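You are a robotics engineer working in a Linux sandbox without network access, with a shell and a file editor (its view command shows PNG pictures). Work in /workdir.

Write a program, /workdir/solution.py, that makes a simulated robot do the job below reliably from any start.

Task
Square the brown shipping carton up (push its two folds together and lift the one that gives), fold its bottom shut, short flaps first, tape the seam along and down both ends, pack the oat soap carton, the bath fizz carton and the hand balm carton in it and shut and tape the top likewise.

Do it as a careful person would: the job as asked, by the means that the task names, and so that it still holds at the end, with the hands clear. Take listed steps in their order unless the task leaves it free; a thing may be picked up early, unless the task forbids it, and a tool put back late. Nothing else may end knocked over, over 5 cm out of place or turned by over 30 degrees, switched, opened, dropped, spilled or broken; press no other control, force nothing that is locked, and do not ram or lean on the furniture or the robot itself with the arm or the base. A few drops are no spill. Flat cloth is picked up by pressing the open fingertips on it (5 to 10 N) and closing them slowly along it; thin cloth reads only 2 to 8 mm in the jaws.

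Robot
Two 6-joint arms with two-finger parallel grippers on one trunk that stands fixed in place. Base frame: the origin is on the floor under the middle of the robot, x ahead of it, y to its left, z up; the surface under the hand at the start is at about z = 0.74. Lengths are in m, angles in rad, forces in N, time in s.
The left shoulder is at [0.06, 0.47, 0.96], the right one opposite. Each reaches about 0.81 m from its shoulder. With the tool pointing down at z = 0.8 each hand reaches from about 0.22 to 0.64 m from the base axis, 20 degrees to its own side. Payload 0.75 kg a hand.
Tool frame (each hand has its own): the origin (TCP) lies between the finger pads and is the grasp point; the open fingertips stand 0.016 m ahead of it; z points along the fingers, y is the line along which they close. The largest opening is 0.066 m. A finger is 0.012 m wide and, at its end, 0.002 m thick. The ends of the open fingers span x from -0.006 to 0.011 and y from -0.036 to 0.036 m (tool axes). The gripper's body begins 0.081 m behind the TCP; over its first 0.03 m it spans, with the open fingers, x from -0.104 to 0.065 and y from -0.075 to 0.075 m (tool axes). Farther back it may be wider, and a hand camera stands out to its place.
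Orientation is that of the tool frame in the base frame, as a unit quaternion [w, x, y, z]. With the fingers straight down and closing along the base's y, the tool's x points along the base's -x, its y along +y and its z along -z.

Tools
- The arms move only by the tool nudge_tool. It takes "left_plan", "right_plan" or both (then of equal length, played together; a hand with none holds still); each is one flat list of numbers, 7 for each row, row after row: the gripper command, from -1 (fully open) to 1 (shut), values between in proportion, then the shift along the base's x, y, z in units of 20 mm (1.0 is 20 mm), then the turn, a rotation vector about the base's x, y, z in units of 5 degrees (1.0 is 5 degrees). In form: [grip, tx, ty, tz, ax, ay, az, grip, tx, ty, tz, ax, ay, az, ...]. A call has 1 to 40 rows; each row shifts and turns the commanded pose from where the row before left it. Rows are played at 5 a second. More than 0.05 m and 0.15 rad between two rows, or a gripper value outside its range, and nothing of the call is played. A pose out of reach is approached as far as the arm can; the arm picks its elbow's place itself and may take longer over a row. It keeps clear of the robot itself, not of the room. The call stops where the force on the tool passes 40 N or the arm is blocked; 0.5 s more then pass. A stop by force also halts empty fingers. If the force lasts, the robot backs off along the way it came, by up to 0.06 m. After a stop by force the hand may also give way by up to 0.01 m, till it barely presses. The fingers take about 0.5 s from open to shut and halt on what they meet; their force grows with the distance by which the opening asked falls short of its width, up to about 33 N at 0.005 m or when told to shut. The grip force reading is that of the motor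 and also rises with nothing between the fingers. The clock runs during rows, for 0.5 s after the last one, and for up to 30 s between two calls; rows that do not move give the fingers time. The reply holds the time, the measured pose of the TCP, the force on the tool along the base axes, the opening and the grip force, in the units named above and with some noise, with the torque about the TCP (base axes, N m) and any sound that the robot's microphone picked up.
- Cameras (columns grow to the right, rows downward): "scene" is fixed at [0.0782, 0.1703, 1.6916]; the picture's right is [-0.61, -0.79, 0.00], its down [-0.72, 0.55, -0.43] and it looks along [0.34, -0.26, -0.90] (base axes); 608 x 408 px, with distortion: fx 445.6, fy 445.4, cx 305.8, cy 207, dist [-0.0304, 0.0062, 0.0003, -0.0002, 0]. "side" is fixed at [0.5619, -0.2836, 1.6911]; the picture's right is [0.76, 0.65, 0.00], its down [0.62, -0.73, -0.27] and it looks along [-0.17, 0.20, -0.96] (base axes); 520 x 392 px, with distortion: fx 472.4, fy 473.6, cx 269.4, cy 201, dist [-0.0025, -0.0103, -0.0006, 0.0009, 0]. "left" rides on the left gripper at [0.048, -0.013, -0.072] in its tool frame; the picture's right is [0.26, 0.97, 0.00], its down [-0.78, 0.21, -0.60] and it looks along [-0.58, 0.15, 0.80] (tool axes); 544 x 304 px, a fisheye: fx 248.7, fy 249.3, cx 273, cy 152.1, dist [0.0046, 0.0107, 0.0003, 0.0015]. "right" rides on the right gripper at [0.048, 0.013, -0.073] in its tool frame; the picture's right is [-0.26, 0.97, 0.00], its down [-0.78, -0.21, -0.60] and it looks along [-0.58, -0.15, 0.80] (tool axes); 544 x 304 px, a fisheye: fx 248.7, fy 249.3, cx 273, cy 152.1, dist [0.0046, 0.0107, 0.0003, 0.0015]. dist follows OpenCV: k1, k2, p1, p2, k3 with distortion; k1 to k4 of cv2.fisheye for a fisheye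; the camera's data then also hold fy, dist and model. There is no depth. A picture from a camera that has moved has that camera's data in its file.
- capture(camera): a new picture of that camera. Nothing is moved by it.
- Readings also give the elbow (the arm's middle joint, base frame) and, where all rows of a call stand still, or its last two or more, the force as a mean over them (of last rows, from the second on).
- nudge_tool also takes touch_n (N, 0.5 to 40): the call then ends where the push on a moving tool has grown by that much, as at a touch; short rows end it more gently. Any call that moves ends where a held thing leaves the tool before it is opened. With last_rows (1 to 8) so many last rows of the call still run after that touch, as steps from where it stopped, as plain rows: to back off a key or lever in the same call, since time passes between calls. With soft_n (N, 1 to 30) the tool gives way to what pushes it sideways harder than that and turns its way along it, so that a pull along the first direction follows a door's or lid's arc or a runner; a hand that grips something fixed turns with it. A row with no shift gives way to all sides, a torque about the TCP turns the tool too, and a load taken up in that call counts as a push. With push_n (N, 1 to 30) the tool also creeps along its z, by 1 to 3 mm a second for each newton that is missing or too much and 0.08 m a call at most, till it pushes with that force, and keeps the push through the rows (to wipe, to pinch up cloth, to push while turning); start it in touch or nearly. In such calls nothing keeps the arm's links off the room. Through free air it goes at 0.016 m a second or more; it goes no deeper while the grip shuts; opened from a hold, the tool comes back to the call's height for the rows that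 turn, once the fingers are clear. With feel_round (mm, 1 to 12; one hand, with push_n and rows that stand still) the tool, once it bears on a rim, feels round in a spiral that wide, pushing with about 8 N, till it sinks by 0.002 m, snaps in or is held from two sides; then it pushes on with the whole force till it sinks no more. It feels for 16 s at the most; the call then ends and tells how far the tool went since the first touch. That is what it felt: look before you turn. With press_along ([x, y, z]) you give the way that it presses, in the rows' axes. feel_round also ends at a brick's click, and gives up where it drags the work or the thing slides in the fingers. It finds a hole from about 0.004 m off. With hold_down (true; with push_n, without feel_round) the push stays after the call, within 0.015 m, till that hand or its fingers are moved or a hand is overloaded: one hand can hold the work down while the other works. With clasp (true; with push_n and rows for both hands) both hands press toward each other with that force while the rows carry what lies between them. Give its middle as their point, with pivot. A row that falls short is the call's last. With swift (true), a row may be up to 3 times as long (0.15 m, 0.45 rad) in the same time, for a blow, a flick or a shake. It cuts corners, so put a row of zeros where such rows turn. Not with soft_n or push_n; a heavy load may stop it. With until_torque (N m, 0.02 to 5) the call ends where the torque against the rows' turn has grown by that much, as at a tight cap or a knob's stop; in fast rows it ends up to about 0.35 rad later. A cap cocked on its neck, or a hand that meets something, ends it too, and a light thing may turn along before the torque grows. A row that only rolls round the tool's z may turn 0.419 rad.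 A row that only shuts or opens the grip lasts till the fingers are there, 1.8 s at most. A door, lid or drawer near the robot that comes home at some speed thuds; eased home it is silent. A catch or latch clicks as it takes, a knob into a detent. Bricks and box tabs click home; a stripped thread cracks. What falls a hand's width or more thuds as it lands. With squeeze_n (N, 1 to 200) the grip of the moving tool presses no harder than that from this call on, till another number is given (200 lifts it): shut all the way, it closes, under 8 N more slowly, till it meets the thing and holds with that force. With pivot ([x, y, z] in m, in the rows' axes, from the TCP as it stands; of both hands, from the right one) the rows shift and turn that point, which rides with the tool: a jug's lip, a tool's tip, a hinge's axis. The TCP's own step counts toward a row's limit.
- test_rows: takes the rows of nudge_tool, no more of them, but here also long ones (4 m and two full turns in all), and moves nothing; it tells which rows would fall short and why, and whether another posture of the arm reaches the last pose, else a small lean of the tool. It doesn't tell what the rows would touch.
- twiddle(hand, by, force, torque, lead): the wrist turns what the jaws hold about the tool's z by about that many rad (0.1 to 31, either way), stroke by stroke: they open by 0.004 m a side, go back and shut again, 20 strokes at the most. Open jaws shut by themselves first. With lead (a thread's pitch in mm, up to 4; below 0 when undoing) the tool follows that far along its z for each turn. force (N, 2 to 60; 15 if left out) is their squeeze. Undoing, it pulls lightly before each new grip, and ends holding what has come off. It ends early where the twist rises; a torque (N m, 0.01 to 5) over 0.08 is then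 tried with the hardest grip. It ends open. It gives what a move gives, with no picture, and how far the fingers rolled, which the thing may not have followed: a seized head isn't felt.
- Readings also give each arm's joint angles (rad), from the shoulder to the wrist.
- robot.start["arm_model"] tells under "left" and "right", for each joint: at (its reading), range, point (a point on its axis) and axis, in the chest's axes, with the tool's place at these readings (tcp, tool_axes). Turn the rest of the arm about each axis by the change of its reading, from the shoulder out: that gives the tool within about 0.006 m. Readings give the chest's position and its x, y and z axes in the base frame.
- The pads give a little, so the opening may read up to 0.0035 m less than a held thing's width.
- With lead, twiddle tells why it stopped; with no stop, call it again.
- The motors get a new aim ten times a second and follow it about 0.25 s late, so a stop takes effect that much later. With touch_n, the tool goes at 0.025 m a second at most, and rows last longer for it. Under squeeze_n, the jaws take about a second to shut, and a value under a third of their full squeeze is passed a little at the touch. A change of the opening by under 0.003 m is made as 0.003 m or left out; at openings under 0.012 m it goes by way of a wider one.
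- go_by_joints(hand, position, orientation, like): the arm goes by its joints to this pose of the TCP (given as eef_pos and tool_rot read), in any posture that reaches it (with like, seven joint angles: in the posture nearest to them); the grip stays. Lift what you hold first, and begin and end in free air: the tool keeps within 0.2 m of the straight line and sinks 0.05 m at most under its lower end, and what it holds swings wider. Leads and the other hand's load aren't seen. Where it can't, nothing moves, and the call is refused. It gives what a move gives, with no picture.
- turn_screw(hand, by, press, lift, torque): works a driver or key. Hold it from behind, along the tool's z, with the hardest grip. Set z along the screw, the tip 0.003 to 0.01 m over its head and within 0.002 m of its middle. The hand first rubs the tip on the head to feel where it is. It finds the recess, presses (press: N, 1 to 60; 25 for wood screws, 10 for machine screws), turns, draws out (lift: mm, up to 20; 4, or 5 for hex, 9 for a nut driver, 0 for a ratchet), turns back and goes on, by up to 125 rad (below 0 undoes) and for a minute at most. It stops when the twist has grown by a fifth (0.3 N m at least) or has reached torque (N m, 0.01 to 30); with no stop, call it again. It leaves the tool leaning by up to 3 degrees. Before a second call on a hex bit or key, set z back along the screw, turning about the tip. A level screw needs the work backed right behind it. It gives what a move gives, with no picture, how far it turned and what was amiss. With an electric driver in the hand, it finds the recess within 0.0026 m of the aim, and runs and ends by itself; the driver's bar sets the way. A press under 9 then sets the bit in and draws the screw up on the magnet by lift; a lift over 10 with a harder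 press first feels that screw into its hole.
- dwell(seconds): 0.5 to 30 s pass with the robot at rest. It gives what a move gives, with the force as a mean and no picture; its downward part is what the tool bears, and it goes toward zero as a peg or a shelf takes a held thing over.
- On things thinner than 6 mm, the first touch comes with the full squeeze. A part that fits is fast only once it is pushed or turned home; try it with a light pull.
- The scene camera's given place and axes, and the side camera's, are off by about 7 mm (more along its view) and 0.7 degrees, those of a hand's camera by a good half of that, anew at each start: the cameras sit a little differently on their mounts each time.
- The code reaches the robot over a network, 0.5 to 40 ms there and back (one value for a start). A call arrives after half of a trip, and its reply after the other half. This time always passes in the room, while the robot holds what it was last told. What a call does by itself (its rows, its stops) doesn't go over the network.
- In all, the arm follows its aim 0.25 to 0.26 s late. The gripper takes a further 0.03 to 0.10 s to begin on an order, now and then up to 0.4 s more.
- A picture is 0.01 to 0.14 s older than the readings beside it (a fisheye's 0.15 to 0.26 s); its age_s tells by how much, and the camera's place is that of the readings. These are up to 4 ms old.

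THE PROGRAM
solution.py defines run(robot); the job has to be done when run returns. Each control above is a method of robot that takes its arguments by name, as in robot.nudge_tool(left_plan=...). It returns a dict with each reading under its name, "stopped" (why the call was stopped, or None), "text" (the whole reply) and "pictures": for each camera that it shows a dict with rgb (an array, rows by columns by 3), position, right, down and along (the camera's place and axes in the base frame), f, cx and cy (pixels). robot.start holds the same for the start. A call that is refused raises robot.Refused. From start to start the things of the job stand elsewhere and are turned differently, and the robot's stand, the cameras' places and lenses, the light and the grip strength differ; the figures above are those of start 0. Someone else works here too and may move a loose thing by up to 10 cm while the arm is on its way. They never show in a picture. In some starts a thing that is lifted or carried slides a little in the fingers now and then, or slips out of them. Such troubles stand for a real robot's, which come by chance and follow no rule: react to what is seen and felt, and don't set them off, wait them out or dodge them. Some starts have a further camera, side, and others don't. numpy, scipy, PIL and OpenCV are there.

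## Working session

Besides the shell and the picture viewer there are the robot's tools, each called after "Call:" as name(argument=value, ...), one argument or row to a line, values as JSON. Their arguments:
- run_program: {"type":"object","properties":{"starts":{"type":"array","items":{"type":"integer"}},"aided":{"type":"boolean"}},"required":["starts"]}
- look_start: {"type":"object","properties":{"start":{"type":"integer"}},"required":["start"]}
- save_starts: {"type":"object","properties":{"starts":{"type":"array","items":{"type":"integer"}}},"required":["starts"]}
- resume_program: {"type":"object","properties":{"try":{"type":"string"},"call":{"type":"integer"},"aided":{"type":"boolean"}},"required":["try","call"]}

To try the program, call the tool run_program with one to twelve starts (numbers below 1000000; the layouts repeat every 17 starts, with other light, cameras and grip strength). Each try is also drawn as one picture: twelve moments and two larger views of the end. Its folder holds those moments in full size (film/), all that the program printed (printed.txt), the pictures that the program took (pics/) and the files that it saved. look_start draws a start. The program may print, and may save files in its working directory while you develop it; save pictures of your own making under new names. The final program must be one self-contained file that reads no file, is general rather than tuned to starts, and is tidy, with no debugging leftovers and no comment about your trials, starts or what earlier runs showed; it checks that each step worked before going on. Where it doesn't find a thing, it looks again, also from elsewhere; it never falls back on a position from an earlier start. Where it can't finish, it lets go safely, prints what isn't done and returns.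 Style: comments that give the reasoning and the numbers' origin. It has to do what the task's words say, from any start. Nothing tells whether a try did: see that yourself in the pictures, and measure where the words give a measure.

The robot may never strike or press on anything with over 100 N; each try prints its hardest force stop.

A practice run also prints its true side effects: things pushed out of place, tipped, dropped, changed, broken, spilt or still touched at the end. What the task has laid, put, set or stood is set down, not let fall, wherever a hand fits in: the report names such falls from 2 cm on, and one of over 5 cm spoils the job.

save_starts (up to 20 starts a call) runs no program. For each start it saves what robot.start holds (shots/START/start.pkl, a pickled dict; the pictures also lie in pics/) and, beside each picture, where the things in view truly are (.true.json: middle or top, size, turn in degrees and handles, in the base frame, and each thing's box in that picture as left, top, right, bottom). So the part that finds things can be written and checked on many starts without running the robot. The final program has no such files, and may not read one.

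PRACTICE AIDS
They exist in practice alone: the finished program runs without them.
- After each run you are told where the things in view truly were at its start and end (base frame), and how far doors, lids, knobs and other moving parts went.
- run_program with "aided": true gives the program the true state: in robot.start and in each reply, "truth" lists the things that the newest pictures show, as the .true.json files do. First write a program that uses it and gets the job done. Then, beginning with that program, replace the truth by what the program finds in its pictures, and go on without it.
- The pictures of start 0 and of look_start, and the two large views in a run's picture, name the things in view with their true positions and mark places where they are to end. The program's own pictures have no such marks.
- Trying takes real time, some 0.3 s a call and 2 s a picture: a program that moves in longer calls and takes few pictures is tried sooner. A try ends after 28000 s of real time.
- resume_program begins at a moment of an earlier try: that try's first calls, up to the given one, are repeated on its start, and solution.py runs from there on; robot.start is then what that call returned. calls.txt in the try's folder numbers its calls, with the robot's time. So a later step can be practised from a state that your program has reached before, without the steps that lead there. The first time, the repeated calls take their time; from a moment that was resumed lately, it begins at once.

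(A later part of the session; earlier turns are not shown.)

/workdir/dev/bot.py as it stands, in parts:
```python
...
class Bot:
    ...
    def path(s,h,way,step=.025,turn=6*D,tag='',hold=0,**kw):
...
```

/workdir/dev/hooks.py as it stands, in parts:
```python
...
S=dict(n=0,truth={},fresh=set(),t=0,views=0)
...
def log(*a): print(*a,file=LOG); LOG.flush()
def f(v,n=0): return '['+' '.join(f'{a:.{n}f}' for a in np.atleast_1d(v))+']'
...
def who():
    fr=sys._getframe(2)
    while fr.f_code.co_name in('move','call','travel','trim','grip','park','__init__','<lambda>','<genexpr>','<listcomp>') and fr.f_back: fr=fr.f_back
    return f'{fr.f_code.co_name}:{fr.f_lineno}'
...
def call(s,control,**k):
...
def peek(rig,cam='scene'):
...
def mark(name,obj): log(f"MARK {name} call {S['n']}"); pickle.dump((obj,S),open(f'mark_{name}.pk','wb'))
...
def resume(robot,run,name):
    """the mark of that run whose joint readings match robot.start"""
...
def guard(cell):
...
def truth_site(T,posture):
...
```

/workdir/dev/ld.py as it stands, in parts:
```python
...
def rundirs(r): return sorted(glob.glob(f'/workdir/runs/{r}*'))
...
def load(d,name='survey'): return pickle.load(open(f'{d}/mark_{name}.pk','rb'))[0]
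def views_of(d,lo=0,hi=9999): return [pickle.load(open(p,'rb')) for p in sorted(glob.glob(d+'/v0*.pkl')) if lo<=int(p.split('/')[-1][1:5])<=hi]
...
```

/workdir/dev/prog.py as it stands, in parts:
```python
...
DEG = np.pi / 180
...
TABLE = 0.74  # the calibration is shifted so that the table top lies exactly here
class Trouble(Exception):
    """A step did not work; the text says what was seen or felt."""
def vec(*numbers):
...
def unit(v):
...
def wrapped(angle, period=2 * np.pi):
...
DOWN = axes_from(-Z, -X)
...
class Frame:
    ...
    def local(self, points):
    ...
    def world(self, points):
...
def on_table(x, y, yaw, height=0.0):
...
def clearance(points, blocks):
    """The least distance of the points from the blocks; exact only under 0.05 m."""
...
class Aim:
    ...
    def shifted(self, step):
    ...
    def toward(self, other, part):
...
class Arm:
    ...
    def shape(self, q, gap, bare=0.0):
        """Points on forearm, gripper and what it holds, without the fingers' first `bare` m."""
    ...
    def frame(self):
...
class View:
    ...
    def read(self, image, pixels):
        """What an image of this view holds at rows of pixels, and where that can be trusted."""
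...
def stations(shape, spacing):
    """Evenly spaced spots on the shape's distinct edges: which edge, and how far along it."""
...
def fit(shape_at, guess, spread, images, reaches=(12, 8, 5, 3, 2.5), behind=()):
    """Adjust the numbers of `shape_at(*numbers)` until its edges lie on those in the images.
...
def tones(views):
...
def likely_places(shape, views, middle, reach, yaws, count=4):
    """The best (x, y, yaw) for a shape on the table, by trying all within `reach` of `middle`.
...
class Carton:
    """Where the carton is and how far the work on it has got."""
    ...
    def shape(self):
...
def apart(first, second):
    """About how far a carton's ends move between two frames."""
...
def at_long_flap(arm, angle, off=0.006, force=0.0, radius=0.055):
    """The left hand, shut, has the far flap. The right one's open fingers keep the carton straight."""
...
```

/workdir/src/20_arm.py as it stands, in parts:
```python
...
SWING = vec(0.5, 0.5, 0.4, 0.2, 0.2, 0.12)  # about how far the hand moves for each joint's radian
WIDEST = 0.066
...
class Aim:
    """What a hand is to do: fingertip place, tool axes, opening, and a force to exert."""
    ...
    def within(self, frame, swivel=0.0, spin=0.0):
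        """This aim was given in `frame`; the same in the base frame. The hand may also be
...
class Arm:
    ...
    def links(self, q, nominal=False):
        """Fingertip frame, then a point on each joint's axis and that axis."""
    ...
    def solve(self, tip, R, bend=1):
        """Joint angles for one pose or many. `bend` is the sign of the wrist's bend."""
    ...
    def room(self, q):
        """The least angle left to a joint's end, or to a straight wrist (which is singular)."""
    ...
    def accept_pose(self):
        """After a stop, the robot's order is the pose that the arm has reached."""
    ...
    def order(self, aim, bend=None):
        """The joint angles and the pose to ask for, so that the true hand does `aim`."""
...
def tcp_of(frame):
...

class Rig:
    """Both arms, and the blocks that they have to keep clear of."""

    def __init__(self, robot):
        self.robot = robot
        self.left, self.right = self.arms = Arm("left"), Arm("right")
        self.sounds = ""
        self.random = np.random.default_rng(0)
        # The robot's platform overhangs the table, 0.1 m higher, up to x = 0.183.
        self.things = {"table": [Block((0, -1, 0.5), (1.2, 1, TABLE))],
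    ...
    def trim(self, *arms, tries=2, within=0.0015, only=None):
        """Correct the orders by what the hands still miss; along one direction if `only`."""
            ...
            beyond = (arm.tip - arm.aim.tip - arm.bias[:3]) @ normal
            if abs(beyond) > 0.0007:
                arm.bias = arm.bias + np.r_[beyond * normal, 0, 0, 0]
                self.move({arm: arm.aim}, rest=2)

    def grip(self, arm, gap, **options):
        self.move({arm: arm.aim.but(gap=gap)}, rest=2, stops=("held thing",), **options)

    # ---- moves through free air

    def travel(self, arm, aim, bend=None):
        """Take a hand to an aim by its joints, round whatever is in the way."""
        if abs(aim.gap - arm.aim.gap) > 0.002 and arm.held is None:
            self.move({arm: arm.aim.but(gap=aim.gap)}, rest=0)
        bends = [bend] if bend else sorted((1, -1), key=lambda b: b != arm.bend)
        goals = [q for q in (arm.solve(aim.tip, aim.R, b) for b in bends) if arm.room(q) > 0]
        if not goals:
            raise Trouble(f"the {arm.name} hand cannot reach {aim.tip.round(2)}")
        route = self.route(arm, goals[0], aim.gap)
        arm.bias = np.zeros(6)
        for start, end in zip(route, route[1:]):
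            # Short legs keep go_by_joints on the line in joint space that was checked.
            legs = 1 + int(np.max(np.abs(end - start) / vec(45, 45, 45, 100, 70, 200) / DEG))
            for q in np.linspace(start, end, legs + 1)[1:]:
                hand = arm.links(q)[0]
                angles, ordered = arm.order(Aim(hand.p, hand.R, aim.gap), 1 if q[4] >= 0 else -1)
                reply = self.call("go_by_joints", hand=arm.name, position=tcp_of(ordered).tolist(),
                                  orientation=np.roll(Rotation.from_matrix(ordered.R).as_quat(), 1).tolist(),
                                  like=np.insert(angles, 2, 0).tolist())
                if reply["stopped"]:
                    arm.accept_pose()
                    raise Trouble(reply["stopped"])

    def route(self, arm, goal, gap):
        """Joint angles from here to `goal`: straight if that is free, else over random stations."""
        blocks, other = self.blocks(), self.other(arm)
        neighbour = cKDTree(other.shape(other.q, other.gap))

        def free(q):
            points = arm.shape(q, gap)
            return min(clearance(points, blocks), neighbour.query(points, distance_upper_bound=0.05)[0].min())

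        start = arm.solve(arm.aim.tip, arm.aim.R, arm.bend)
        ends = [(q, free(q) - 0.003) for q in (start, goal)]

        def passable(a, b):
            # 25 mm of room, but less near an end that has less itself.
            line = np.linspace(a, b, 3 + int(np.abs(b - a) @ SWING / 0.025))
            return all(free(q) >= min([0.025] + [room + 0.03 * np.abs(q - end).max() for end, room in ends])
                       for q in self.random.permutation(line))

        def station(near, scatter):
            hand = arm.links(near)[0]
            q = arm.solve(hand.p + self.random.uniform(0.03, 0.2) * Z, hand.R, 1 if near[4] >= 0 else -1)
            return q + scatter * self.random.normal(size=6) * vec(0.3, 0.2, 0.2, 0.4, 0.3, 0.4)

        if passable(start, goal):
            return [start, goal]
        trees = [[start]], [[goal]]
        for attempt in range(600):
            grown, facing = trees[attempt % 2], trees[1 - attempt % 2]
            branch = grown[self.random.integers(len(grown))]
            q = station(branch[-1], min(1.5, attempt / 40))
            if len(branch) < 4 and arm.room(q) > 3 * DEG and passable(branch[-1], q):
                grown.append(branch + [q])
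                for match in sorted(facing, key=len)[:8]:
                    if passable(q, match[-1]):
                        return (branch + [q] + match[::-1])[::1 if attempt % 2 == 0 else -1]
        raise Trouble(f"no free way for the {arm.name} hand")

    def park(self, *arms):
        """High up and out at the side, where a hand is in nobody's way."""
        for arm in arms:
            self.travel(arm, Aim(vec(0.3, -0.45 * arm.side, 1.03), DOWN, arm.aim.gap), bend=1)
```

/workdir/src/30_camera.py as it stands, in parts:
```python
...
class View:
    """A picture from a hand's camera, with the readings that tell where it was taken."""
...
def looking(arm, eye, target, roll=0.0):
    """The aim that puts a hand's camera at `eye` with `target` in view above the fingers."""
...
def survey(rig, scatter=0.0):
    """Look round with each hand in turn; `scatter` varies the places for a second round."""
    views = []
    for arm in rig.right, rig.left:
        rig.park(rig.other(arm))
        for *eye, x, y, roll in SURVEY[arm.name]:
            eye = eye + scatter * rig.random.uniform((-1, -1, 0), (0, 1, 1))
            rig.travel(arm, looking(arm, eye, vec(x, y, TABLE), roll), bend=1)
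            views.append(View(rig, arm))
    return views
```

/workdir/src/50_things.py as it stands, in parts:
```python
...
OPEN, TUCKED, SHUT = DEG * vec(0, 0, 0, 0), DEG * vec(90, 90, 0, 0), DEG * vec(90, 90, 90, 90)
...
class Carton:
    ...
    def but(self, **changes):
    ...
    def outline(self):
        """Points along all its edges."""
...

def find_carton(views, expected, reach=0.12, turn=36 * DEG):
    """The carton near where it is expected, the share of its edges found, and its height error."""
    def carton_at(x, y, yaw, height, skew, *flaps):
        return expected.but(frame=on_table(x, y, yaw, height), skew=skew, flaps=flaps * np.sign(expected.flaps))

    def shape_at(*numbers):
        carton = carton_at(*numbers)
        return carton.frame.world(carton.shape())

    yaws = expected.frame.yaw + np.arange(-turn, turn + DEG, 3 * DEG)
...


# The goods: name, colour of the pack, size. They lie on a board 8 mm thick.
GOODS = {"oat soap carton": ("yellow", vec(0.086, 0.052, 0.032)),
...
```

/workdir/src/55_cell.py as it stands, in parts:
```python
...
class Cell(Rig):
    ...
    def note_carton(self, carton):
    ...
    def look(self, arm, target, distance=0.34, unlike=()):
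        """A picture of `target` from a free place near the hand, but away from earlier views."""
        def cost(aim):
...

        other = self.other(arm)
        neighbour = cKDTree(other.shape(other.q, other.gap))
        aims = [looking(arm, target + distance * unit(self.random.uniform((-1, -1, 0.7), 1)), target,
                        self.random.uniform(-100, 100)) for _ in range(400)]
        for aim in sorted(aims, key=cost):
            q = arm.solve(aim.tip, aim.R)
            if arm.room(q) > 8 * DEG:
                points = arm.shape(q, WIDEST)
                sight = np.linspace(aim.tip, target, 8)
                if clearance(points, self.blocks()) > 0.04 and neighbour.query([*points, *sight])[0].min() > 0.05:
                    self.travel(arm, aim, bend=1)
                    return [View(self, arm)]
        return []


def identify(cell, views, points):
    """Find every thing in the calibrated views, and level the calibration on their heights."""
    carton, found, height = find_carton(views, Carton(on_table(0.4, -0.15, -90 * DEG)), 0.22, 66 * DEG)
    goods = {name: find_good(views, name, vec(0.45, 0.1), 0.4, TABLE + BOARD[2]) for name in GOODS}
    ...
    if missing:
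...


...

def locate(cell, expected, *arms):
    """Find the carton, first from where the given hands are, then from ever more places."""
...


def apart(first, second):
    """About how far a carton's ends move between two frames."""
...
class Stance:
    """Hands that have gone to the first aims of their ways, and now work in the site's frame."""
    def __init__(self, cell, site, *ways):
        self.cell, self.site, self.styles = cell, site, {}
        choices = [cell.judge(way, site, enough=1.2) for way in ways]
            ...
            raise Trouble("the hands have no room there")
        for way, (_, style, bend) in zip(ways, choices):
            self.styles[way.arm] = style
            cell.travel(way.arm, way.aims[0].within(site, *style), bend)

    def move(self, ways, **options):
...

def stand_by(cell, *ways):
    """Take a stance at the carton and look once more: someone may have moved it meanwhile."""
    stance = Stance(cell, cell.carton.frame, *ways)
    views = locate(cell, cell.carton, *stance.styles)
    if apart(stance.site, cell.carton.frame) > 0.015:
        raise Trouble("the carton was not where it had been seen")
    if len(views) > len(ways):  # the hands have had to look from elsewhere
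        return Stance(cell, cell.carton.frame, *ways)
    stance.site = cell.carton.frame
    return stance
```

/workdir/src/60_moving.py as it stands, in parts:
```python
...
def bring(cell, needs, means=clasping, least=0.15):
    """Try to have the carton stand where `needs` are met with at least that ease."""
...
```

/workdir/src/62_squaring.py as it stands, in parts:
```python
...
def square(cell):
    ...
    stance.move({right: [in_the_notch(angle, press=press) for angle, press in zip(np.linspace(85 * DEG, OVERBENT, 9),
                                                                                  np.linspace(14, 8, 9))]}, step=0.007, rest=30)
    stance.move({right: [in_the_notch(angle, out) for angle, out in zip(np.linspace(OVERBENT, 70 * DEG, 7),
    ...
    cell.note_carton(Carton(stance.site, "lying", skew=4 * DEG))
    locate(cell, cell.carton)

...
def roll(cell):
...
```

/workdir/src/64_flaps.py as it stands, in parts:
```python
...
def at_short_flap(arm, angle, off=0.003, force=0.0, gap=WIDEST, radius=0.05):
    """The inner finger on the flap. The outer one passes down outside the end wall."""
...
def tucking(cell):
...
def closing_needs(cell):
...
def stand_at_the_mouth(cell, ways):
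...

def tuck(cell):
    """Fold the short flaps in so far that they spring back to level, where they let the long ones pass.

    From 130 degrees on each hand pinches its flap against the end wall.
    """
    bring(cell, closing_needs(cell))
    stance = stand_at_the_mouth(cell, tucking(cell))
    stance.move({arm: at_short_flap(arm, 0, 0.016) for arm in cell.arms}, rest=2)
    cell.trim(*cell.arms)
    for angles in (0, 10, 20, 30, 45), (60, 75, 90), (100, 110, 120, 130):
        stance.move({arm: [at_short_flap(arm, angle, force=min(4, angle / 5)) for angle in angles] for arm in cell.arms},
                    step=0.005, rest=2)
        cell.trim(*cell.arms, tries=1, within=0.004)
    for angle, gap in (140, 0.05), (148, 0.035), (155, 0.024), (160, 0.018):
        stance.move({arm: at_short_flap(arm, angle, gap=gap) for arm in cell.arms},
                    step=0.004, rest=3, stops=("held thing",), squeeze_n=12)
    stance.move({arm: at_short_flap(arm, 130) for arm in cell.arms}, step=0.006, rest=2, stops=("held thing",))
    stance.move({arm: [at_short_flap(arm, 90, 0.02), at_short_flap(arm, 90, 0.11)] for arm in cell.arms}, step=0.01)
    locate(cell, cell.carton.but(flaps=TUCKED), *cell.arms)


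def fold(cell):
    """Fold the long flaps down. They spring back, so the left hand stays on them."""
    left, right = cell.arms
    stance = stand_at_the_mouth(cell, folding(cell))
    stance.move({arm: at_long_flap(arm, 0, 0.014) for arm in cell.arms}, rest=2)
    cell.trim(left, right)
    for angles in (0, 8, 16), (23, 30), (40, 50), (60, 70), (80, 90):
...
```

View /workdir/v/m.png

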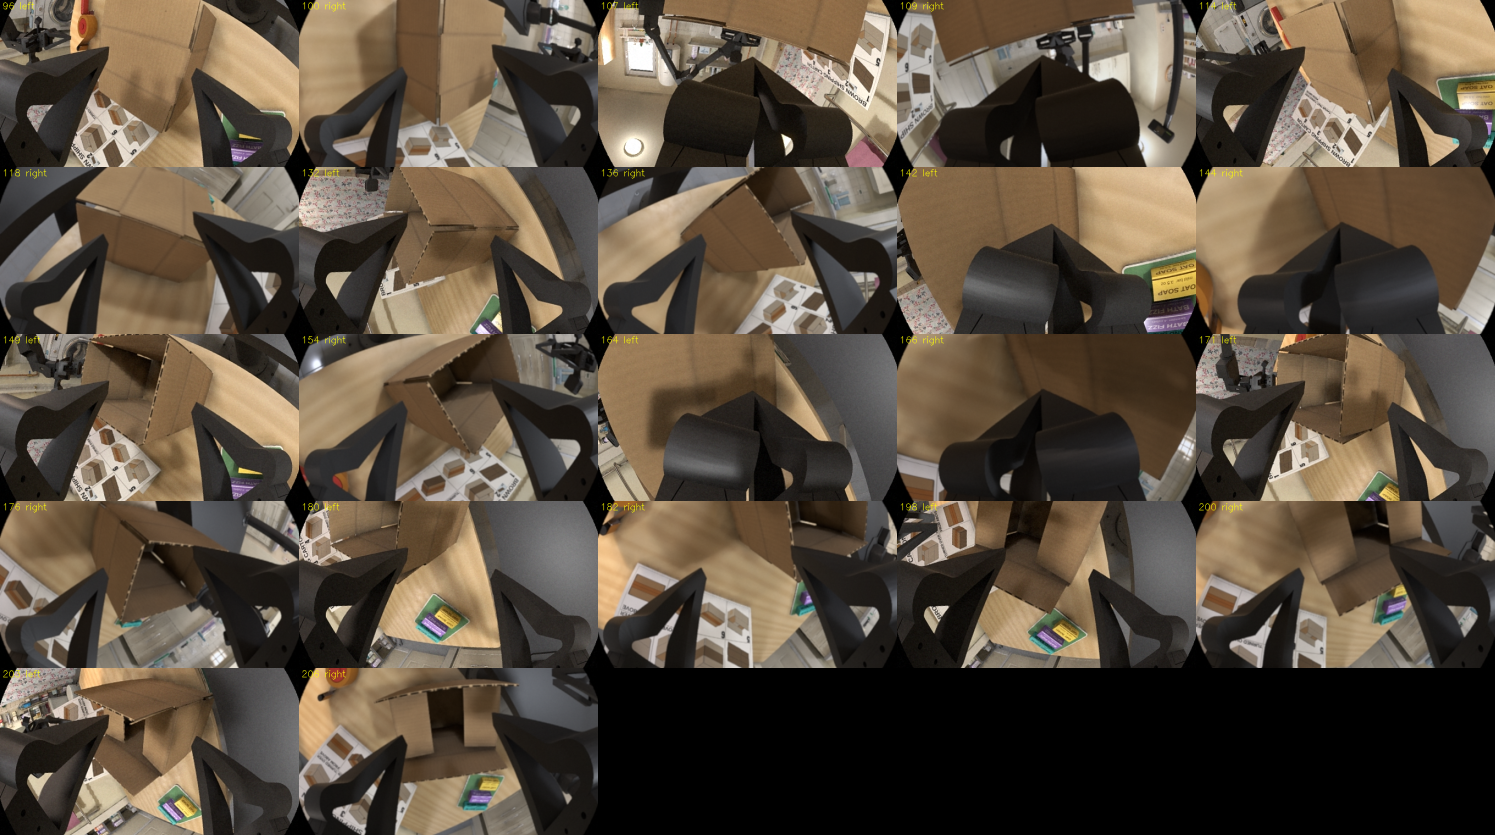

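```bash
cd /workdir && cat > /tmp/t1.py <<'E'
exec(open('/workdir/dev/ld.py').read())
d=rundirs('055')[0]
V={v.n:v for v in views_of(d)}
def confirm(views,expected):
    def carton_at(x, y, yaw, height, skew, *flaps):
        return expected.but(frame=on_table(x, y, yaw, height), skew=skew, flaps=flaps * np.sign(expected.flaps))
    def shape_at(*numbers):
        carton = carton_at(*numbers)
        return carton.frame.world(carton.shape())
    n,found,doubt=fit(shape_at,(*expected.frame.p[:2],expected.frame.yaw,0,expected.skew,*expected.flaps),(0.003,0.003,1*DEG,0.002,1.5*DEG,*[6*DEG]*4),tones(views),(16,12,8,5,3,2.5))
    return carton_at(*n),found,doubt
cases=[((75,77),Carton(on_table(.403,-.080,-75.2*DEG))),((107,109),Carton(on_table(.411,-.074,-75.1*DEG),'lying',skew=-1.7*DEG)),((142,144),Carton(on_table(.390,-.079,-74.8*DEG),'bottom up',skew=-.8*DEG)),
 ((164,166),Carton(on_table(.346,-.133,-35.4*DEG),'bottom up',skew=.2*DEG)),((180,182),Carton(on_table(.346,-.133,-35.4*DEG),'bottom up',skew=.2*DEG)),((198,200),Carton(on_table(.344,-.138,-32.6*DEG),'bottom up',TUCKED*1.1,skew=3.4*DEG))]
rng=np.random.default_rng(0)
for ns,c in cases:
    vs=[V[n] for n in ns]
    r,found,doubt=confirm(vs,c)
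    print(ns,f'{found:.2f}',f(c.frame.local(r.frame.p)*1e3,1),f'{(r.frame.yaw-c.frame.yaw)/DEG:.1f}',f(doubt[:2]*1e3,1))
    for dist in .01,.02,.05,.1:
        o=[]
        for a in np.arange(8)*np.pi/4:
            c2=c.but(frame=on_table(*(c.frame.p+Rz(a+c.frame.yaw)@X*dist)[:2],c.frame.yaw))
            r,found,doubt=confirm(vs,c2); o.append(f'{found:.2f}/{apart(r.frame,c2.frame)*1e3:.0f}')
        print('   ',dist,*o)
E
python3 /tmp/t1.py
```

```text
(75, 77) 0.79 [0.2 0.1 1.6] 0.0 [0.5 0.3]
    0.01 0.77/10 0.77/10 0.77/10 0.78/10 0.79/10 0.79/10 0.79/10 0.79/10
    0.02 0.54/11 0.77/19 0.76/19 0.77/20 0.58/14 0.81/20 0.80/19 0.79/20
    0.05 0.28/5 0.06/1 0.30/5 0.05/2 0.26/1 0.04/1 0.22/5 0.02/2
    0.1 0.23/6 0.14/5 0.21/3 0.10/1 0.20/5 0.03/5 0.03/2 0.06/1
(107, 109) 0.84 [-0.1 1.0 -1.0] 0.3 [0.5 1.1]
    0.01 0.85/10 0.85/10 0.84/10 0.84/9 0.84/8 0.84/10 0.83/11 0.83/11
    0.02 0.76/2 0.81/3 0.73/4 0.74/2 0.74/1 0.78/1 0.72/3 0.80/1
    0.05 0.61/2 0.71/4 0.61/5 0.80/3 0.67/3 0.82/3 0.70/3 0.66/1
    0.1 0.48/1 0.53/4 0.40/5 0.70/4 0.69/4 0.73/2 0.63/2 0.53/2
(142, 144) 0.50 [1.6 0.6 1.9] 0.1 [1.9 0.6]
    0.01 0.49/9 0.50/6 0.51/3 0.51/4 0.50/7 0.47/5 0.45/3 0.47/6
    0.02 0.27/4 0.45/14 0.43/4 0.49/11 0.25/5 0.43/12 0.42/3 0.43/13
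    0.05 0.18/5 0.20/6 0.16/3 0.25/5 0.13/5 0.10/4 0.20/3 0.09/5
    0.1 0.07/3 0.13/6 0.09/2 0.13/7 0.07/3 0.05/2 0.07/4 0.02/1
(164, 166) 0.51 [1.2 -2.7 1.5] 0.3 [1.3 1.8]
    0.01 0.48/10 0.52/8 0.42/4 0.51/5 0.51/7 0.48/6 0.45/2 0.51/6
    0.02 0.34/3 0.17/3 0.28/2 0.35/11 0.30/6 0.49/13 0.40/3 0.31/4
    0.05 0.25/5 0.18/3 0.14/4 0.21/7 0.03/3 0.12/3 0.19/3 0.14/3
    0.1 0.07/6 0.13/7 0.12/3 0.16/12 0.01/2 0.03/2 0.14/5 0.10/1
(180, 182) 0.65 [-0.5 -0.2 1.5] 0.5 [0.4 0.4]
    0.01 0.66/11 0.65/11 0.65/11 0.66/10 0.65/10 0.65/11 0.66/11 0.63/11
    0.02 0.54/18 0.37/11 0.65/20 0.61/19 0.64/17 0.66/19 0.65/21 0.65/21
    0.05 0.15/5 0.11/6 0.19/7 0.15/7 0.10/5 0.18/9 0.23/3 0.17/10
    0.1 0.13/4 0.13/4 0.14/5 0.14/12 0.06/7 0.11/3 0.10/2 0.06/2
(198, 200) 0.51 [0.0 1.9 1.1] 0.1 [0.4 0.4]
    0.01 0.55/8 0.51/7 0.51/7 0.50/9 0.51/10 0.50/11 0.50/10 0.48/11
    0.02 0.54/16 0.52/17 0.48/17 0.38/18 0.26/9 0.49/20 0.37/9 0.53/18
    0.05 0.13/3 0.10/4 0.28/8 0.05/5 0.13/6 0.08/6 0.33/4 0.07/4
    0.1 0.17/5 0.18/6 0.29/4 0.18/7 0.11/5 0.11/5 0.21/2 0.16/7
```

```bash
cd /workdir && python3 - <<'E'
import re
p='src/20_arm.py'; s=open(p).read()
a=s.index('    # ---- moves through free air')
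s=s[:a]+'''    # ---- moves through free air

    def travel(self, goals):
        """Take hands to aims, {arm: (aim, bend)}, by their joints and round whatever is in the way.

        The hand with the easier way goes first. If there is none, a free hand makes room.
        """
        waiting = dict(goals)
        free = [arm for arm in self.arms if not arm.aim.push.any()]
        while waiting:
            routes = ((arm, self.route(arm, *goal, attempts)) for attempts in (0, 40, 400) for arm, goal in waiting.items())
            arm, route = next(((arm, route) for arm, route in routes if route), (None, None))
            if route:
                self.follow(arm, route, waiting.pop(arm)[0].gap)
            else:
                arm = next((arm for arm in free if self.other(arm) in waiting), None)
                route = arm and self.route(arm, *parked(arm), 400)
                if not route:
                    raise Trouble("the hands find no free way")
                self.follow(arm, route, arm.aim.gap)
            free = [other for other in free if other is not arm]

    def park(self, *arms):
        self.travel({arm: parked(arm) for arm in arms})

    def follow(self, arm, route, gap):
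        if abs(gap - arm.aim.gap) > 0.002:
            self.move({arm: arm.aim.but(gap=gap)}, rest=0)
        arm.bias = np.zeros(6)
        for start, end in zip(route, route[1:]):
            # Short legs keep go_by_joints on the line in joint space that was checked.
            legs = 1 + int(np.max(np.abs(end - start) / vec(45, 45, 45, 100, 70, 200) / DEG))
            for q in np.linspace(start, end, legs + 1)[1:]:
                hand = arm.links(q)[0]
                angles, ordered = arm.order(Aim(hand.p, hand.R, gap), 1 if q[4] >= 0 else -1)
                reply = self.call("go_by_joints", hand=arm.name, position=tcp_of(ordered).tolist(),
                                  orientation=np.roll(Rotation.from_matrix(ordered.R).as_quat(), 1).tolist(),
                                  like=np.insert(angles, 2, 0).tolist())
                if reply["stopped"]:
                    arm.accept_pose()
                    raise Trouble(reply["stopped"])

    def route(self, arm, aim, bend, attempts):
        """Joint angles from here to an aim: straight if that is free, else over random stations."""
        blocks, other = self.blocks(), self.other(arm)
        neighbour = cKDTree(other.shape(other.q, other.gap))

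        def distances(q):
            points = arm.shape(q, aim.gap)
            return clearance(points, blocks), neighbour.query(points, distance_upper_bound=0.05)[0].min()

        start, goal = arm.solve(arm.aim.tip, arm.aim.R, arm.bend), arm.solve(aim.tip, aim.R, bend)
        if arm.room(goal) <= 0 or distances(goal)[1] < 0.015:
            return None
        ends = [(q, min(distances(q)) - 0.003) for q in (start, goal)]

        def passable(a, b):
            # 25 mm of room, but less near an end that has less itself.
            line = np.linspace(a, b, 3 + int(np.abs(b - a) @ SWING / 0.025))
            return all(min(distances(q)) >= min([0.025] + [room + 0.03 * np.abs(q - end).max() for end, room in ends])
                       for q in self.random.permutation(line))

        def station(near, scatter):
            hand = arm.links(near)[0]
            q = arm.solve(hand.p + self.random.uniform(0.03, 0.2) * Z, hand.R, 1 if near[4] >= 0 else -1)
            return q + scatter * self.random.normal(size=6) * vec(0.3, 0.2, 0.2, 0.4, 0.3, 0.4)

        if passable(start, goal):
            return [start, goal]
        trees = [[start]], [[goal]]
        for attempt in range(attempts):
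            grown, facing = trees[attempt % 2], trees[1 - attempt % 2]
            branch = grown[self.random.integers(len(grown))]
            q = station(branch[-1], min(1.5, attempt / 40))
            x, _, z = arm.links(q)[0].p  # only over the table is the room known
            if len(branch) < 3 and x > 0.14 and z < 1.35 and arm.room(q) > 3 * DEG and passable(branch[-1], q):
                grown.append(branch + [q])
                for match in sorted(facing, key=len)[:8]:
                    if passable(q, match[-1]):
                        return (branch + [q] + match[::-1])[::1 if attempt % 2 == 0 else -1]
        return None
'''
s=s.replace('''class Rig:
''','''def parked(arm):
    """High up and out at the side, where a hand is in nobody's way; and the wrist's bend there."""
    return Aim(vec(0.3, -0.45 * arm.side, 1.03), DOWN, arm.aim.gap), 1


class Rig:
''')
open(p,'w').write(s)

p='src/30_camera.py'; s=open(p).read()
s=s.replace("rig.travel(arm, looking(arm, eye, vec(x, y, TABLE), roll), bend=1)","rig.travel({arm: (looking(arm, eye, vec(x, y, TABLE), roll), 1)})")
open(p,'w').write(s)

p='src/50_things.py'; s=open(p).read()
a=s.index('def find_carton'); b=s.index('# The goods: name')
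s=s[:a]+'''def fit_carton(views, guess, spread):
    """The carton as the views show it, the share of its edges found, the doubt about its place,
    and its height error. `spread` is how far off the guess may be."""
    def carton_at(x, y, yaw, height, skew, *flaps):
        return guess.but(frame=on_table(x, y, yaw, height), skew=skew, flaps=flaps * np.sign(guess.flaps))

    def shape_at(*numbers):
        carton = carton_at(*numbers)
        return carton.frame.world(carton.shape())

    (x, y, yaw, height, *angles), found, doubt = fit(
        shape_at, (*guess.frame.p[:2], guess.frame.yaw, 0, guess.skew, *guess.flaps),
        (spread, spread, 5 * spread, 0.003, 10 * spread, *[6 * DEG] * 4), tones(views), (16, 12, 8, 5, 3, 2.5))
    return carton_at(x, y, yaw, 0, *angles), found, doubt[:2].max(), height


def find_carton(views, expected, reach=0.12, turn=36 * DEG):
    """The carton near where it is expected, the share of its edges found, and its height error."""
    yaws = expected.frame.yaw + np.arange(-turn, turn + DEG, 3 * DEG)
    carton, found, doubt, height = max((fit_carton(views, expected.but(frame=on_table(*place)), 0.01) for place
                                        in likely_places(expected.shape(), views, expected.frame.p, reach, yaws)),
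                                       key=lambda result: result[1])
    # One face alone can fit well and still leave the place open.
    return carton, found * (doubt < 0.0015), height


'''+s[b:]
open(p,'w').write(s)

p='src/55_cell.py'; s=open(p).read()
a=s.index('        other = self.other(arm)\n        neighbour'); b=s.index('def identify')
s=s[:a]+'''        other = self.other(arm)
        neighbour = cKDTree(other.shape(other.q, other.gap))
        gap = WIDEST if arm.held is None else arm.aim.gap
        aims = [looking(arm, target + distance * unit(self.random.uniform((-1, -1, 0.7), 1)), target,
                        self.random.uniform(-100, 100)).but(gap=gap) for _ in range(400)]
        for aim in sorted(aims, key=cost):
            q = arm.solve(aim.tip, aim.R)
            if arm.room(q) > 8 * DEG:
                points, sight = arm.shape(q, gap), np.linspace(aim.tip, target, 8)
                if clearance(points, self.blocks()) > 0.04 and neighbour.query([*points, *sight])[0].min() > 0.05:
                    route = self.route(arm, aim, 1, attempts=40)
                    if route:
                        self.follow(arm, route, gap)
                        return [View(self, arm)]
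        return []


'''+s[b:]
a=s.index('def locate'); b=s.index('def apart')
s=s[:a]+'''def locate(cell, expected):
    """Find the carton with both hands' cameras, from ever more places."""
    views = []
    for reach in 0.06, 0.12, 0.2:
        for arm in cell.arms:
            views += cell.look(arm, expected.outline().mean(0), unlike=views)
        carton, found, _ = find_carton(views, expected, reach)
        if found > 0.55:
            cell.note_carton(carton)
            return views
    raise Trouble(f"cannot find the carton {expected.posture}")


'''+s[b:]
s=s.replace('''        for way, (_, style, bend) in zip(ways, choices):
            self.styles[way.arm] = style
            cell.travel(way.arm, way.aims[0].within(site, *style), bend)
''','''        self.styles = {way.arm: style for way, (_, style, _) in zip(ways, choices)}
        cell.travel({way.arm: (way.aims[0].within(site, *style), bend) for way, (_, style, bend) in zip(ways, choices)})
''').replace("self.cell, self.site, self.styles = cell, site, {}","self.cell, self.site = cell, site")
a=s.index('def stand_by')
s=s[:a]+'''def stand_by(cell, *ways):
    """Take a stance at the carton and look once more: someone may have moved it meanwhile.

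    From so near, the views can confirm its place, but are too narrow to find a new one.
    """
    stance = Stance(cell, cell.carton.frame, *ways)
    carton, found, *_ = fit_carton([View(cell, arm) for arm in stance.styles], cell.carton, 0.003)
    if found > 0.42 and apart(stance.site, carton.frame) < 0.007:
        cell.note_carton(carton)
        stance.site = carton.frame
        return stance
    locate(cell, cell.carton)
    if apart(stance.site, cell.carton.frame) > 0.015:
        raise Trouble("the carton was not where it had been seen")
    return Stance(cell, cell.carton.frame, *ways)
'''
open(p,'w').write(s)

p='src/60_moving.py'; s=open(p).read()
s=s.replace("locate(cell, cell.carton, *stance.styles)","locate(cell, cell.carton)")
open(p,'w').write(s)
p='src/62_squaring.py'; s=open(p).read()
s=s.replace("step=0.007, rest=30)","step=0.007, rest=20)")
open(p,'w').write(s)

p='src/64_flaps.py'; s=open(p).read()
a=s.index('def tuck(cell)'); b=s.index('def fold(cell)')
s=s[:a]+'''def tuck(cell):
    """Fold the short flaps in so far that they spring back to level, where they let the long ones pass.

    They come back by 60 to 70 degrees. So from 130 degrees on, each hand pinches its flap against
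    the end wall: first to a gap that means 160 degrees, and if that proves too little, closer.
    """
    bring(cell, closing_needs(cell))
    for closest in 0.022, 0.016, 0.011:
        stance = stand_at_the_mouth(cell, tucking(cell))
        stance.move({arm: at_short_flap(arm, 0, 0.016) for arm in cell.arms}, rest=2)
        cell.trim(*cell.arms)
        for angles in (0, 10, 20, 30, 45), (60, 75, 90), (100, 110, 120, 130):
            stance.move({arm: [at_short_flap(arm, angle, force=min(4, angle / 5)) for angle in angles] for arm in cell.arms},
                        step=0.005, rest=2)
            cell.trim(*cell.arms, tries=1, within=0.004)
        for angle, gap in zip((140, 148, 155, 160), np.geomspace(0.05, closest, 4)):
            stance.move({arm: at_short_flap(arm, angle, gap=gap) for arm in cell.arms},
                        step=0.004, rest=3, stops=("held thing",), squeeze_n=12)
        stance.move({arm: at_short_flap(arm, 130) for arm in cell.arms}, step=0.006, rest=2, stops=("held thing",))
        stance.move({arm: [at_short_flap(arm, 90, 0.02), at_short_flap(arm, 90, 0.11)] for arm in cell.arms}, step=0.01)
        locate(cell, cell.carton.but(flaps=TUCKED))
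        if cell.carton.flaps[:2].min() > 83 * DEG:
            return
    raise Trouble("the short flaps do not stay down")


'''+s[b:]
open(p,'w').write(s)
E
cat >> dev/hooks.py <<'E'
_fit=prog.fit_carton
def fit_carton(views,guess,spread):
    r=_fit(views,guess,spread); c=r[0]
    if spread<.005:
        T=truth_site(S['truth'],c.posture)
        log(f"   confirm {c.posture} found {r[1]:.2f} off {f(guess.frame.local(c.frame.p)[:2]*1e3,1)} {wrapped(c.frame.yaw-guess.frame.yaw)/DEG:.1f}",f"truth {f(T.local(c.frame.p)[:2]*1e3)} {wrapped(c.frame.yaw-T.yaw,np.pi)/DEG:.1f}" if T else '')
    return r
prog.fit_carton=fit_carton
E
sed -i "s/'travel','trim'/'travel','follow','trim'/" dev/hooks.py
cat > solution.py <<'E'
import sys; sys.path.insert(0,'/workdir/dev')
from hooks import *
def run(robot):
    cell=resume(robot,'055','tucked')
    with guard(cell):
        st=fold(cell); peek(cell); mark('folded',(cell,st))
E
./build.py
```

```text
(no output)
```

Call:
resume_program(
  try="055_start8",
  call=206,
  aided=true,
)

```text
start 8: the program ran to its end; ended at 321 s after 29 calls; force stops 0; side effects: carton back bottom is still touched; carton front bottom is still touched; picture: runs/056_start8/film.png
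truly, at the start (base frame, m): brown shipping carton middle [0.401, -0.083, 0.742], turned -76.0 degrees; oat soap carton middle [0.41, 0.243, 0.764], turned -52.0 degrees; brown shipping carton inside top [0.358, -0.094, 0.818], turned -76.0 degrees; bath fizz carton middle [0.484, 0.281, 0.768], turned -52.0 degrees; hand balm carton middle [0.545, 0.334, 0.765], turned -52.0 degrees; green work board middle [0.48, 0.284, 0.744], turned -52.0 degrees; brown shipping carton left bottom flap middle [0.31, -0.069, 0.748], turned to 0.0 degrees (shut 90.0, open 0.0); brown shipping carton front bottom flap middle [0.315, -0.104, 0.742], turned to 0.0 degrees (shut 90.0, open 0.0); brown shipping carton left wall middle [0.392, -0.049, 0.748], turned to 2.0 degrees (shut 90.0, open 0.0); brown shipping carton left top flap middle [0.475, -0.028, 0.748], turned to 0.0 degrees (shut 90.0, open 0.0); brown shipping carton back bottom flap middle [0.351, -0.25, 0.751], turned to 0.0 degrees (shut 90.0, open 0.0); brown shipping carton front top flap middle [0.487, -0.062, 0.742], turned to 0.0 degrees (shut 90.0, open 0.0); brown shipping carton back wall middle [0.437, -0.228, 0.751], turned to 178.0 degrees (shut 90.0, open 0.0); brown shipping carton right bottom flap middle [0.363, -0.283, 0.744], turned to -0.0 degrees (shut 90.0, open 0.0); brown shipping carton right wall middle [0.446, -0.263, 0.744], turned to 2.0 degrees (shut 90.0, open 0.0); brown shipping carton back top flap middle [0.523, -0.207, 0.751], turned to 0.0 degrees (shut 90.0, open 0.0)
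truly, at the end (base frame, m): brown shipping carton middle [0.308, -0.215, 0.866], turned -34.0 degrees; oat soap carton middle [0.41, 0.243, 0.764], turned -52.0 degrees; brown shipping carton inside top [0.351, -0.152, 0.911], turned -34.0 degrees; bath fizz carton middle [0.484, 0.281, 0.768], turned -52.0 degrees; hand balm carton middle [0.545, 0.334, 0.765], turned -52.0 degrees; brown shipping carton left bottom flap middle [0.288, -0.107, 0.911], turned to 92.9 degrees (shut 90.0, open 0.0); brown shipping carton back bottom flap middle [0.367, -0.116, 0.917], turned to 90.2 degrees (shut 90.0, open 0.0); brown shipping carton front bottom flap middle [0.329, -0.184, 0.917], turned to 90.4 degrees (shut 90.0, open 0.0); brown shipping carton left wall middle [0.256, -0.087, 0.866], turned to 92.4 degrees (shut 90.0, open 0.0); brown shipping carton back wall middle [0.389, -0.085, 0.866], turned to 87.6 degrees (shut 90.0, open 0.0); brown shipping carton right bottom flap middle [0.408, -0.193, 0.911], turned to 93.0 degrees (shut 90.0, open 0.0); brown shipping carton left top flap middle [0.256, -0.087, 0.781], turned to -0.0 degrees (shut 90.0, open 0.0); brown shipping carton right wall middle [0.441, -0.213, 0.866], turned to 92.4 degrees (shut 90.0, open 0.0); brown shipping carton back top flap middle [0.39, -0.083, 0.778], turned to -3.0 degrees (shut 90.0, open 0.0); brown shipping carton front top flap middle [0.309, -0.213, 0.778], turned to 4.2 degrees (shut 90.0, open 0.0); brown shipping carton right top flap middle [0.441, -0.213, 0.781], turned to 0.0 degrees (shut 90.0, open 0.0)
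truly, parts that move: brown shipping carton left bottom flap turns from 90 (shut) to 0 (open) degrees: 0 at the start, 0 to 163.6 on the way, 92.9 at the end; brown shipping carton front bottom flap turns from 90 (shut) to 0 (open) degrees: 0 at the start, 0 to 90.4 on the way, 90.4 at the end; brown shipping carton left wall turns from 90 (shut) to 0 (open) degrees: 2 at the start, 2 to 135 on the way, 92.4 at the end; brown shipping carton left top flap turns from 90 (shut) to 0 (open) degrees: 0 at the start, 0 to 0 on the way, -0 at the end; brown shipping carton back bottom flap turns from 90 (shut) to 0 (open) degrees: 0 at the start, 0 to 90.4 on the way, 90.2 at the end; brown shipping carton front top flap turns from 90 (shut) to 0 (open) degrees: 0 at the start, 0 to 4.8 on the way, 4.2 at the end; brown shipping carton back wall turns from 90 (shut) to 0 (open) degrees: 178 at the start, 45 to 178 on the way, 87.6 at the end; brown shipping carton right bottom flap turns from 90 (shut) to 0 (open) degrees: -0 at the start, -0 to 164.9 on the way, 93 at the end
```

```bash
cd /workdir && W=230 ./st
```

```text
resume /workdir/runs/055_start8/mark_tucked.pk 0.0
#207 go stand_by:1246 t275 r[0.306 -0.209 1.073] e[1 -0 0][0 -0 0] F[2 2 1] w66 
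#208 go stand_by:1246 t277 r[0.279 -0.242 1.039] e[0 -1 2][0 -0 -0] F[1 1 1] w66 
#209 nu stand_by:1246 t281 l[0.167 -0.127 1.020] e[-4 -0 -4][0 0 -0] F[0 -1 -2] w0 
#210 go stand_by:1246 t282 l[0.173 -0.088 1.139] e[0 1 -0][0 0 -0] F[0 4 -3] w0 
#211 go stand_by:1246 t284 l[0.291 -0.078 1.061] e[1 1 1][-0 -0 0] F[0 -2 2] w0 
#212 go stand_by:1246 t286 l[0.412 -0.034 1.034] e[1 2 -3][1 0 0] F[-4 4 -2] w0 
#214 ca init:36 t288   C[0.299, -0.204, 0.866] y-34 t90 bB0 bT1 bW93 fB0 fT1 lB101 lT-0 lW87 rB101 rT0 rW87
#216 ca init:36 t289   C[0.299, -0.204, 0.866] y-34 t90 bB0 bT1 bW93 fB0 fT1 lB101 lT-0 lW87 rB101 rT0 rW87
   confirm bottom up found 0.82 off [2.8 0.4] -0.6 truth [4 4] 0.8
#217 nu fold:1566 t291 l[0.396 -0.063 0.974] e[-1 -0 2][-0 -0 -0] F[1 -1 1] w0 | r[0.298 -0.215 0.972] e[1 0 -0][-0 0 0] F[0 -0 2] w66 
#218 nu fold:1567 t292 l[0.396 -0.063 0.968] e[-1 0 -4][0 0 0] F[-3 4 -1] w0 
#219 nu fold:1567 t293 l[0.396 -0.063 0.969] e[-1 -0 -3][0 0 0] F[-1 2 -1] w0 
#220 nu fold:1569 t295 l[0.389 -0.080 0.973] e[5 2 2][-0 -0 -0] F[1 5 1] w0 | r[0.311 -0.196 0.971] e[1 -0 -0][0 -0 0] F[-5 -7 2] w66 
#221 nu fold:1571 t296 l[0.389 -0.080 0.964] e[5 2 -8][0 0 1] F[6 4 3] w0 
#222 nu fold:1569 t298 l[0.382 -0.091 0.967] e[5 3 -1][0 -0 1] F[1 8 1] w0 | r[0.317 -0.185 0.965] e[0 0 -2][-0 0 -0] F[-6 -6 -0] w66 
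#223 nu fold:1571 t299 l[0.381 -0.092 0.966] e[4 1 -1][0 0 0] F[2 8 1] w0 
#224 nu fold:1569 t301 l[0.372 -0.105 0.956] e[4 1 -1][-0 -0 0] F[2 6 3] w0 | r[0.325 -0.173 0.954] e[-1 -1 -3][-0 0 0] F[-5 -5 3] w66 
#225 nu fold:1571 t302 l[0.371 -0.105 0.956] e[3 2 -1][0 0 1] F[2 7 3] w0 | r[0.326 -0.172 0.955] e[-0 0 -2][-0 -0 -0] F[-3 -5 0] w66 
#226 nu fold:1569 t304 l[0.365 -0.114 0.941] e[3 2 -1][1 0 0] F[3 3 6] w0 | r[0.331 -0.163 0.940] e[-1 -1 -1][-0 -0 0] F[-4 -4 6] w66 
#227 nu fold:1571 t305 l[0.365 -0.116 0.936] e[2 1 -5][0 -0 0] F[9 -2 6] w0 
#228 nu fold:1569 t306 l[0.363 -0.118 0.924] e[4 3 1][0 -0 0] F[0 5 10] w0 | r[0.334 -0.160 0.921] e[-1 -2 -2][-0 -0 0] F[-0 -3 7] w66 
#229 nu fold:1571 t308 l[0.361 -0.122 0.924] e[2 -1 1][-0 -0 0] F[3 2 14] w0 
#230 nu fold:1574 t311 l[0.361 -0.120 0.924] e[2 1 1][-0 -0 0] F[3 -4 10] w0 | r[0.346 -0.169 0.920] e[-18 17 1][0 0 4] F[-8 6 16] w65 
#231 nu fold:1577 t316 l[0.322 -0.114 0.925] e[8 4 2][0 -1 0] F[-1 4 5] w66 
#232 nu fold:1578 t317 l[0.322 -0.114 0.924] e[8 3 5][-0 -1 0] F[2 -1 24] w66 
#233 nu bear:443 t318 l[0.322 -0.114 0.924] e[8 4 5][1 -0 0] F[2 0 15] w66 
#234 nu fold:1580 t321 r[0.343 -0.254 1.016] e[-1 -1 -1][-0 0 0] F[0 1 -2] w66 
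#235 ca peek:40 t321   C[0.308, -0.215, 0.866] y-34 t90 bB90 bT-3 bW88 fB90 fT4 lB93 lT-0 lW92 rB93 rT0 rW92
MARK folded call 235
```

View /workdir/runs/056_start8/film.png

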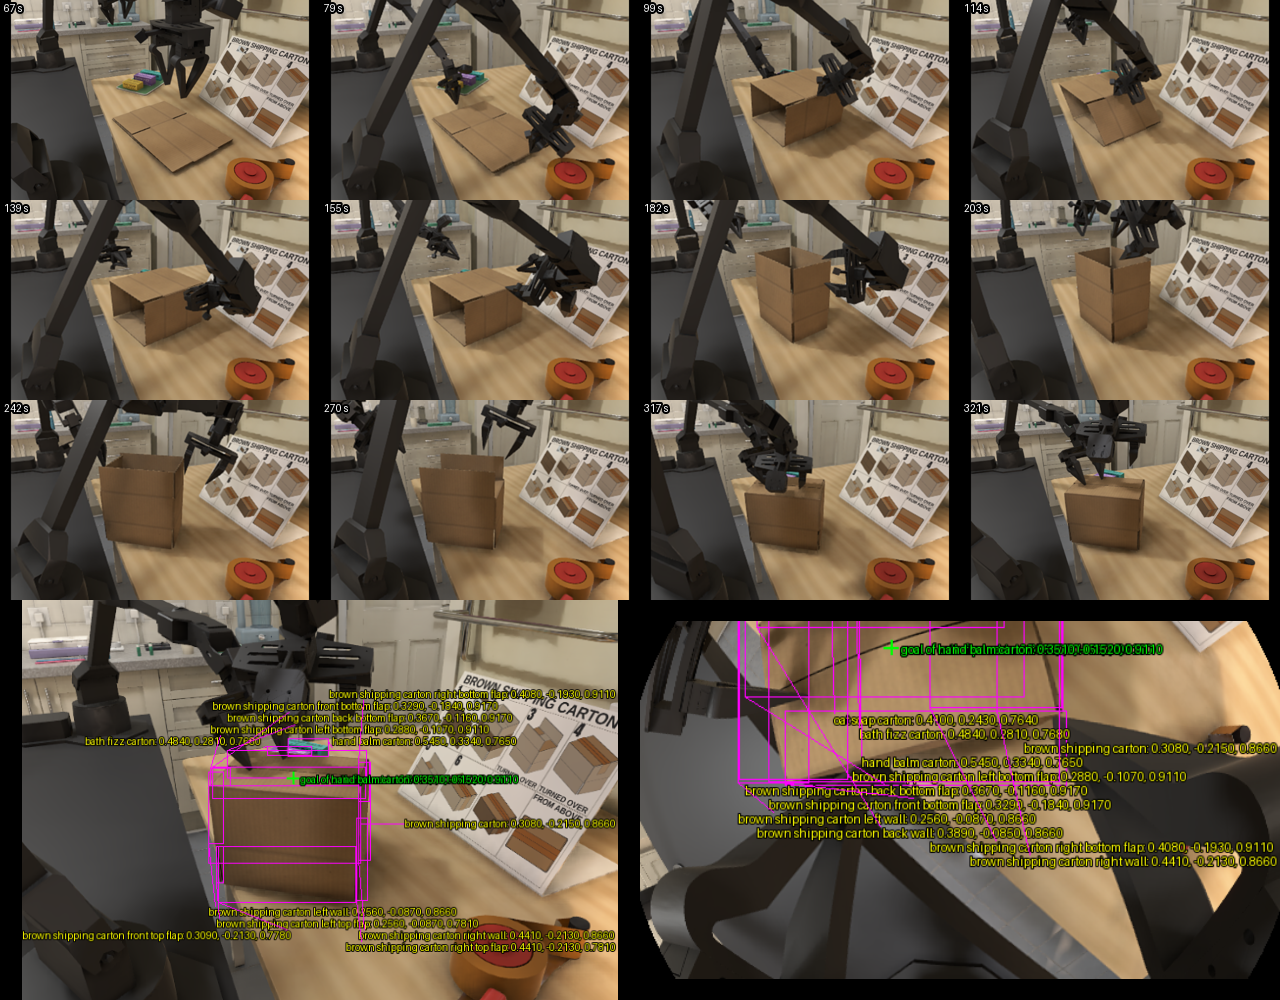

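```bash
cd /workdir && cat > /tmp/t2.py <<'E'
exec(open('/workdir/dev/ld.py').read())
cell,st=load(rundirs('056')[0],'folded'); L,R=cell.arms
def pts(arm,aim):
    a=aim.within(st.site); q=min((arm.solve(a.tip,a.R,b) for b in (1,-1)),key=lambda q:-arm.room(q)); return arm.shape(q,a.gap)
def d(l,r): return cKDTree(pts(L,l)).query(pts(R,r))[0].min()*1e3
for du in 0,.01,.02,.04:
  for gap in 0,.066:
    r=at_long_flap(R,90,CARD/2,10,.047).shifted(du*X).but(gap=gap)
    l0=at_long_flap(L,90).shifted(du*X); l1=ASTRIDE.but(gap=0).shifted(vec(.01,.02,0))
    print(du,gap,[round(d(l,r)) for l in (l0,l0.toward(l1,.5),l1,ASTRIDE.but(gap=.04),ASTRIDE)], round(d(l0,at_long_flap(R,90).shifted(du*X))))
E
python3 /tmp/t2.py
```

```text
0 0 [36, 35, 31, 26, 26] 28
0 0.066 [36, 35, 31, 13, 10] 28
0.01 0 [36, 37, 38, 35, 35] 28
0.01 0.066 [36, 37, 34, 20, 18] 28
0.02 0 [36, 39, 46, 37, 37] 28
0.02 0.066 [36, 39, 36, 27, 28] 28
0.04 0 [39, 42, 57, 43, 43] 32
0.04 0.066 [39, 41, 47, 42, 43] 32
```

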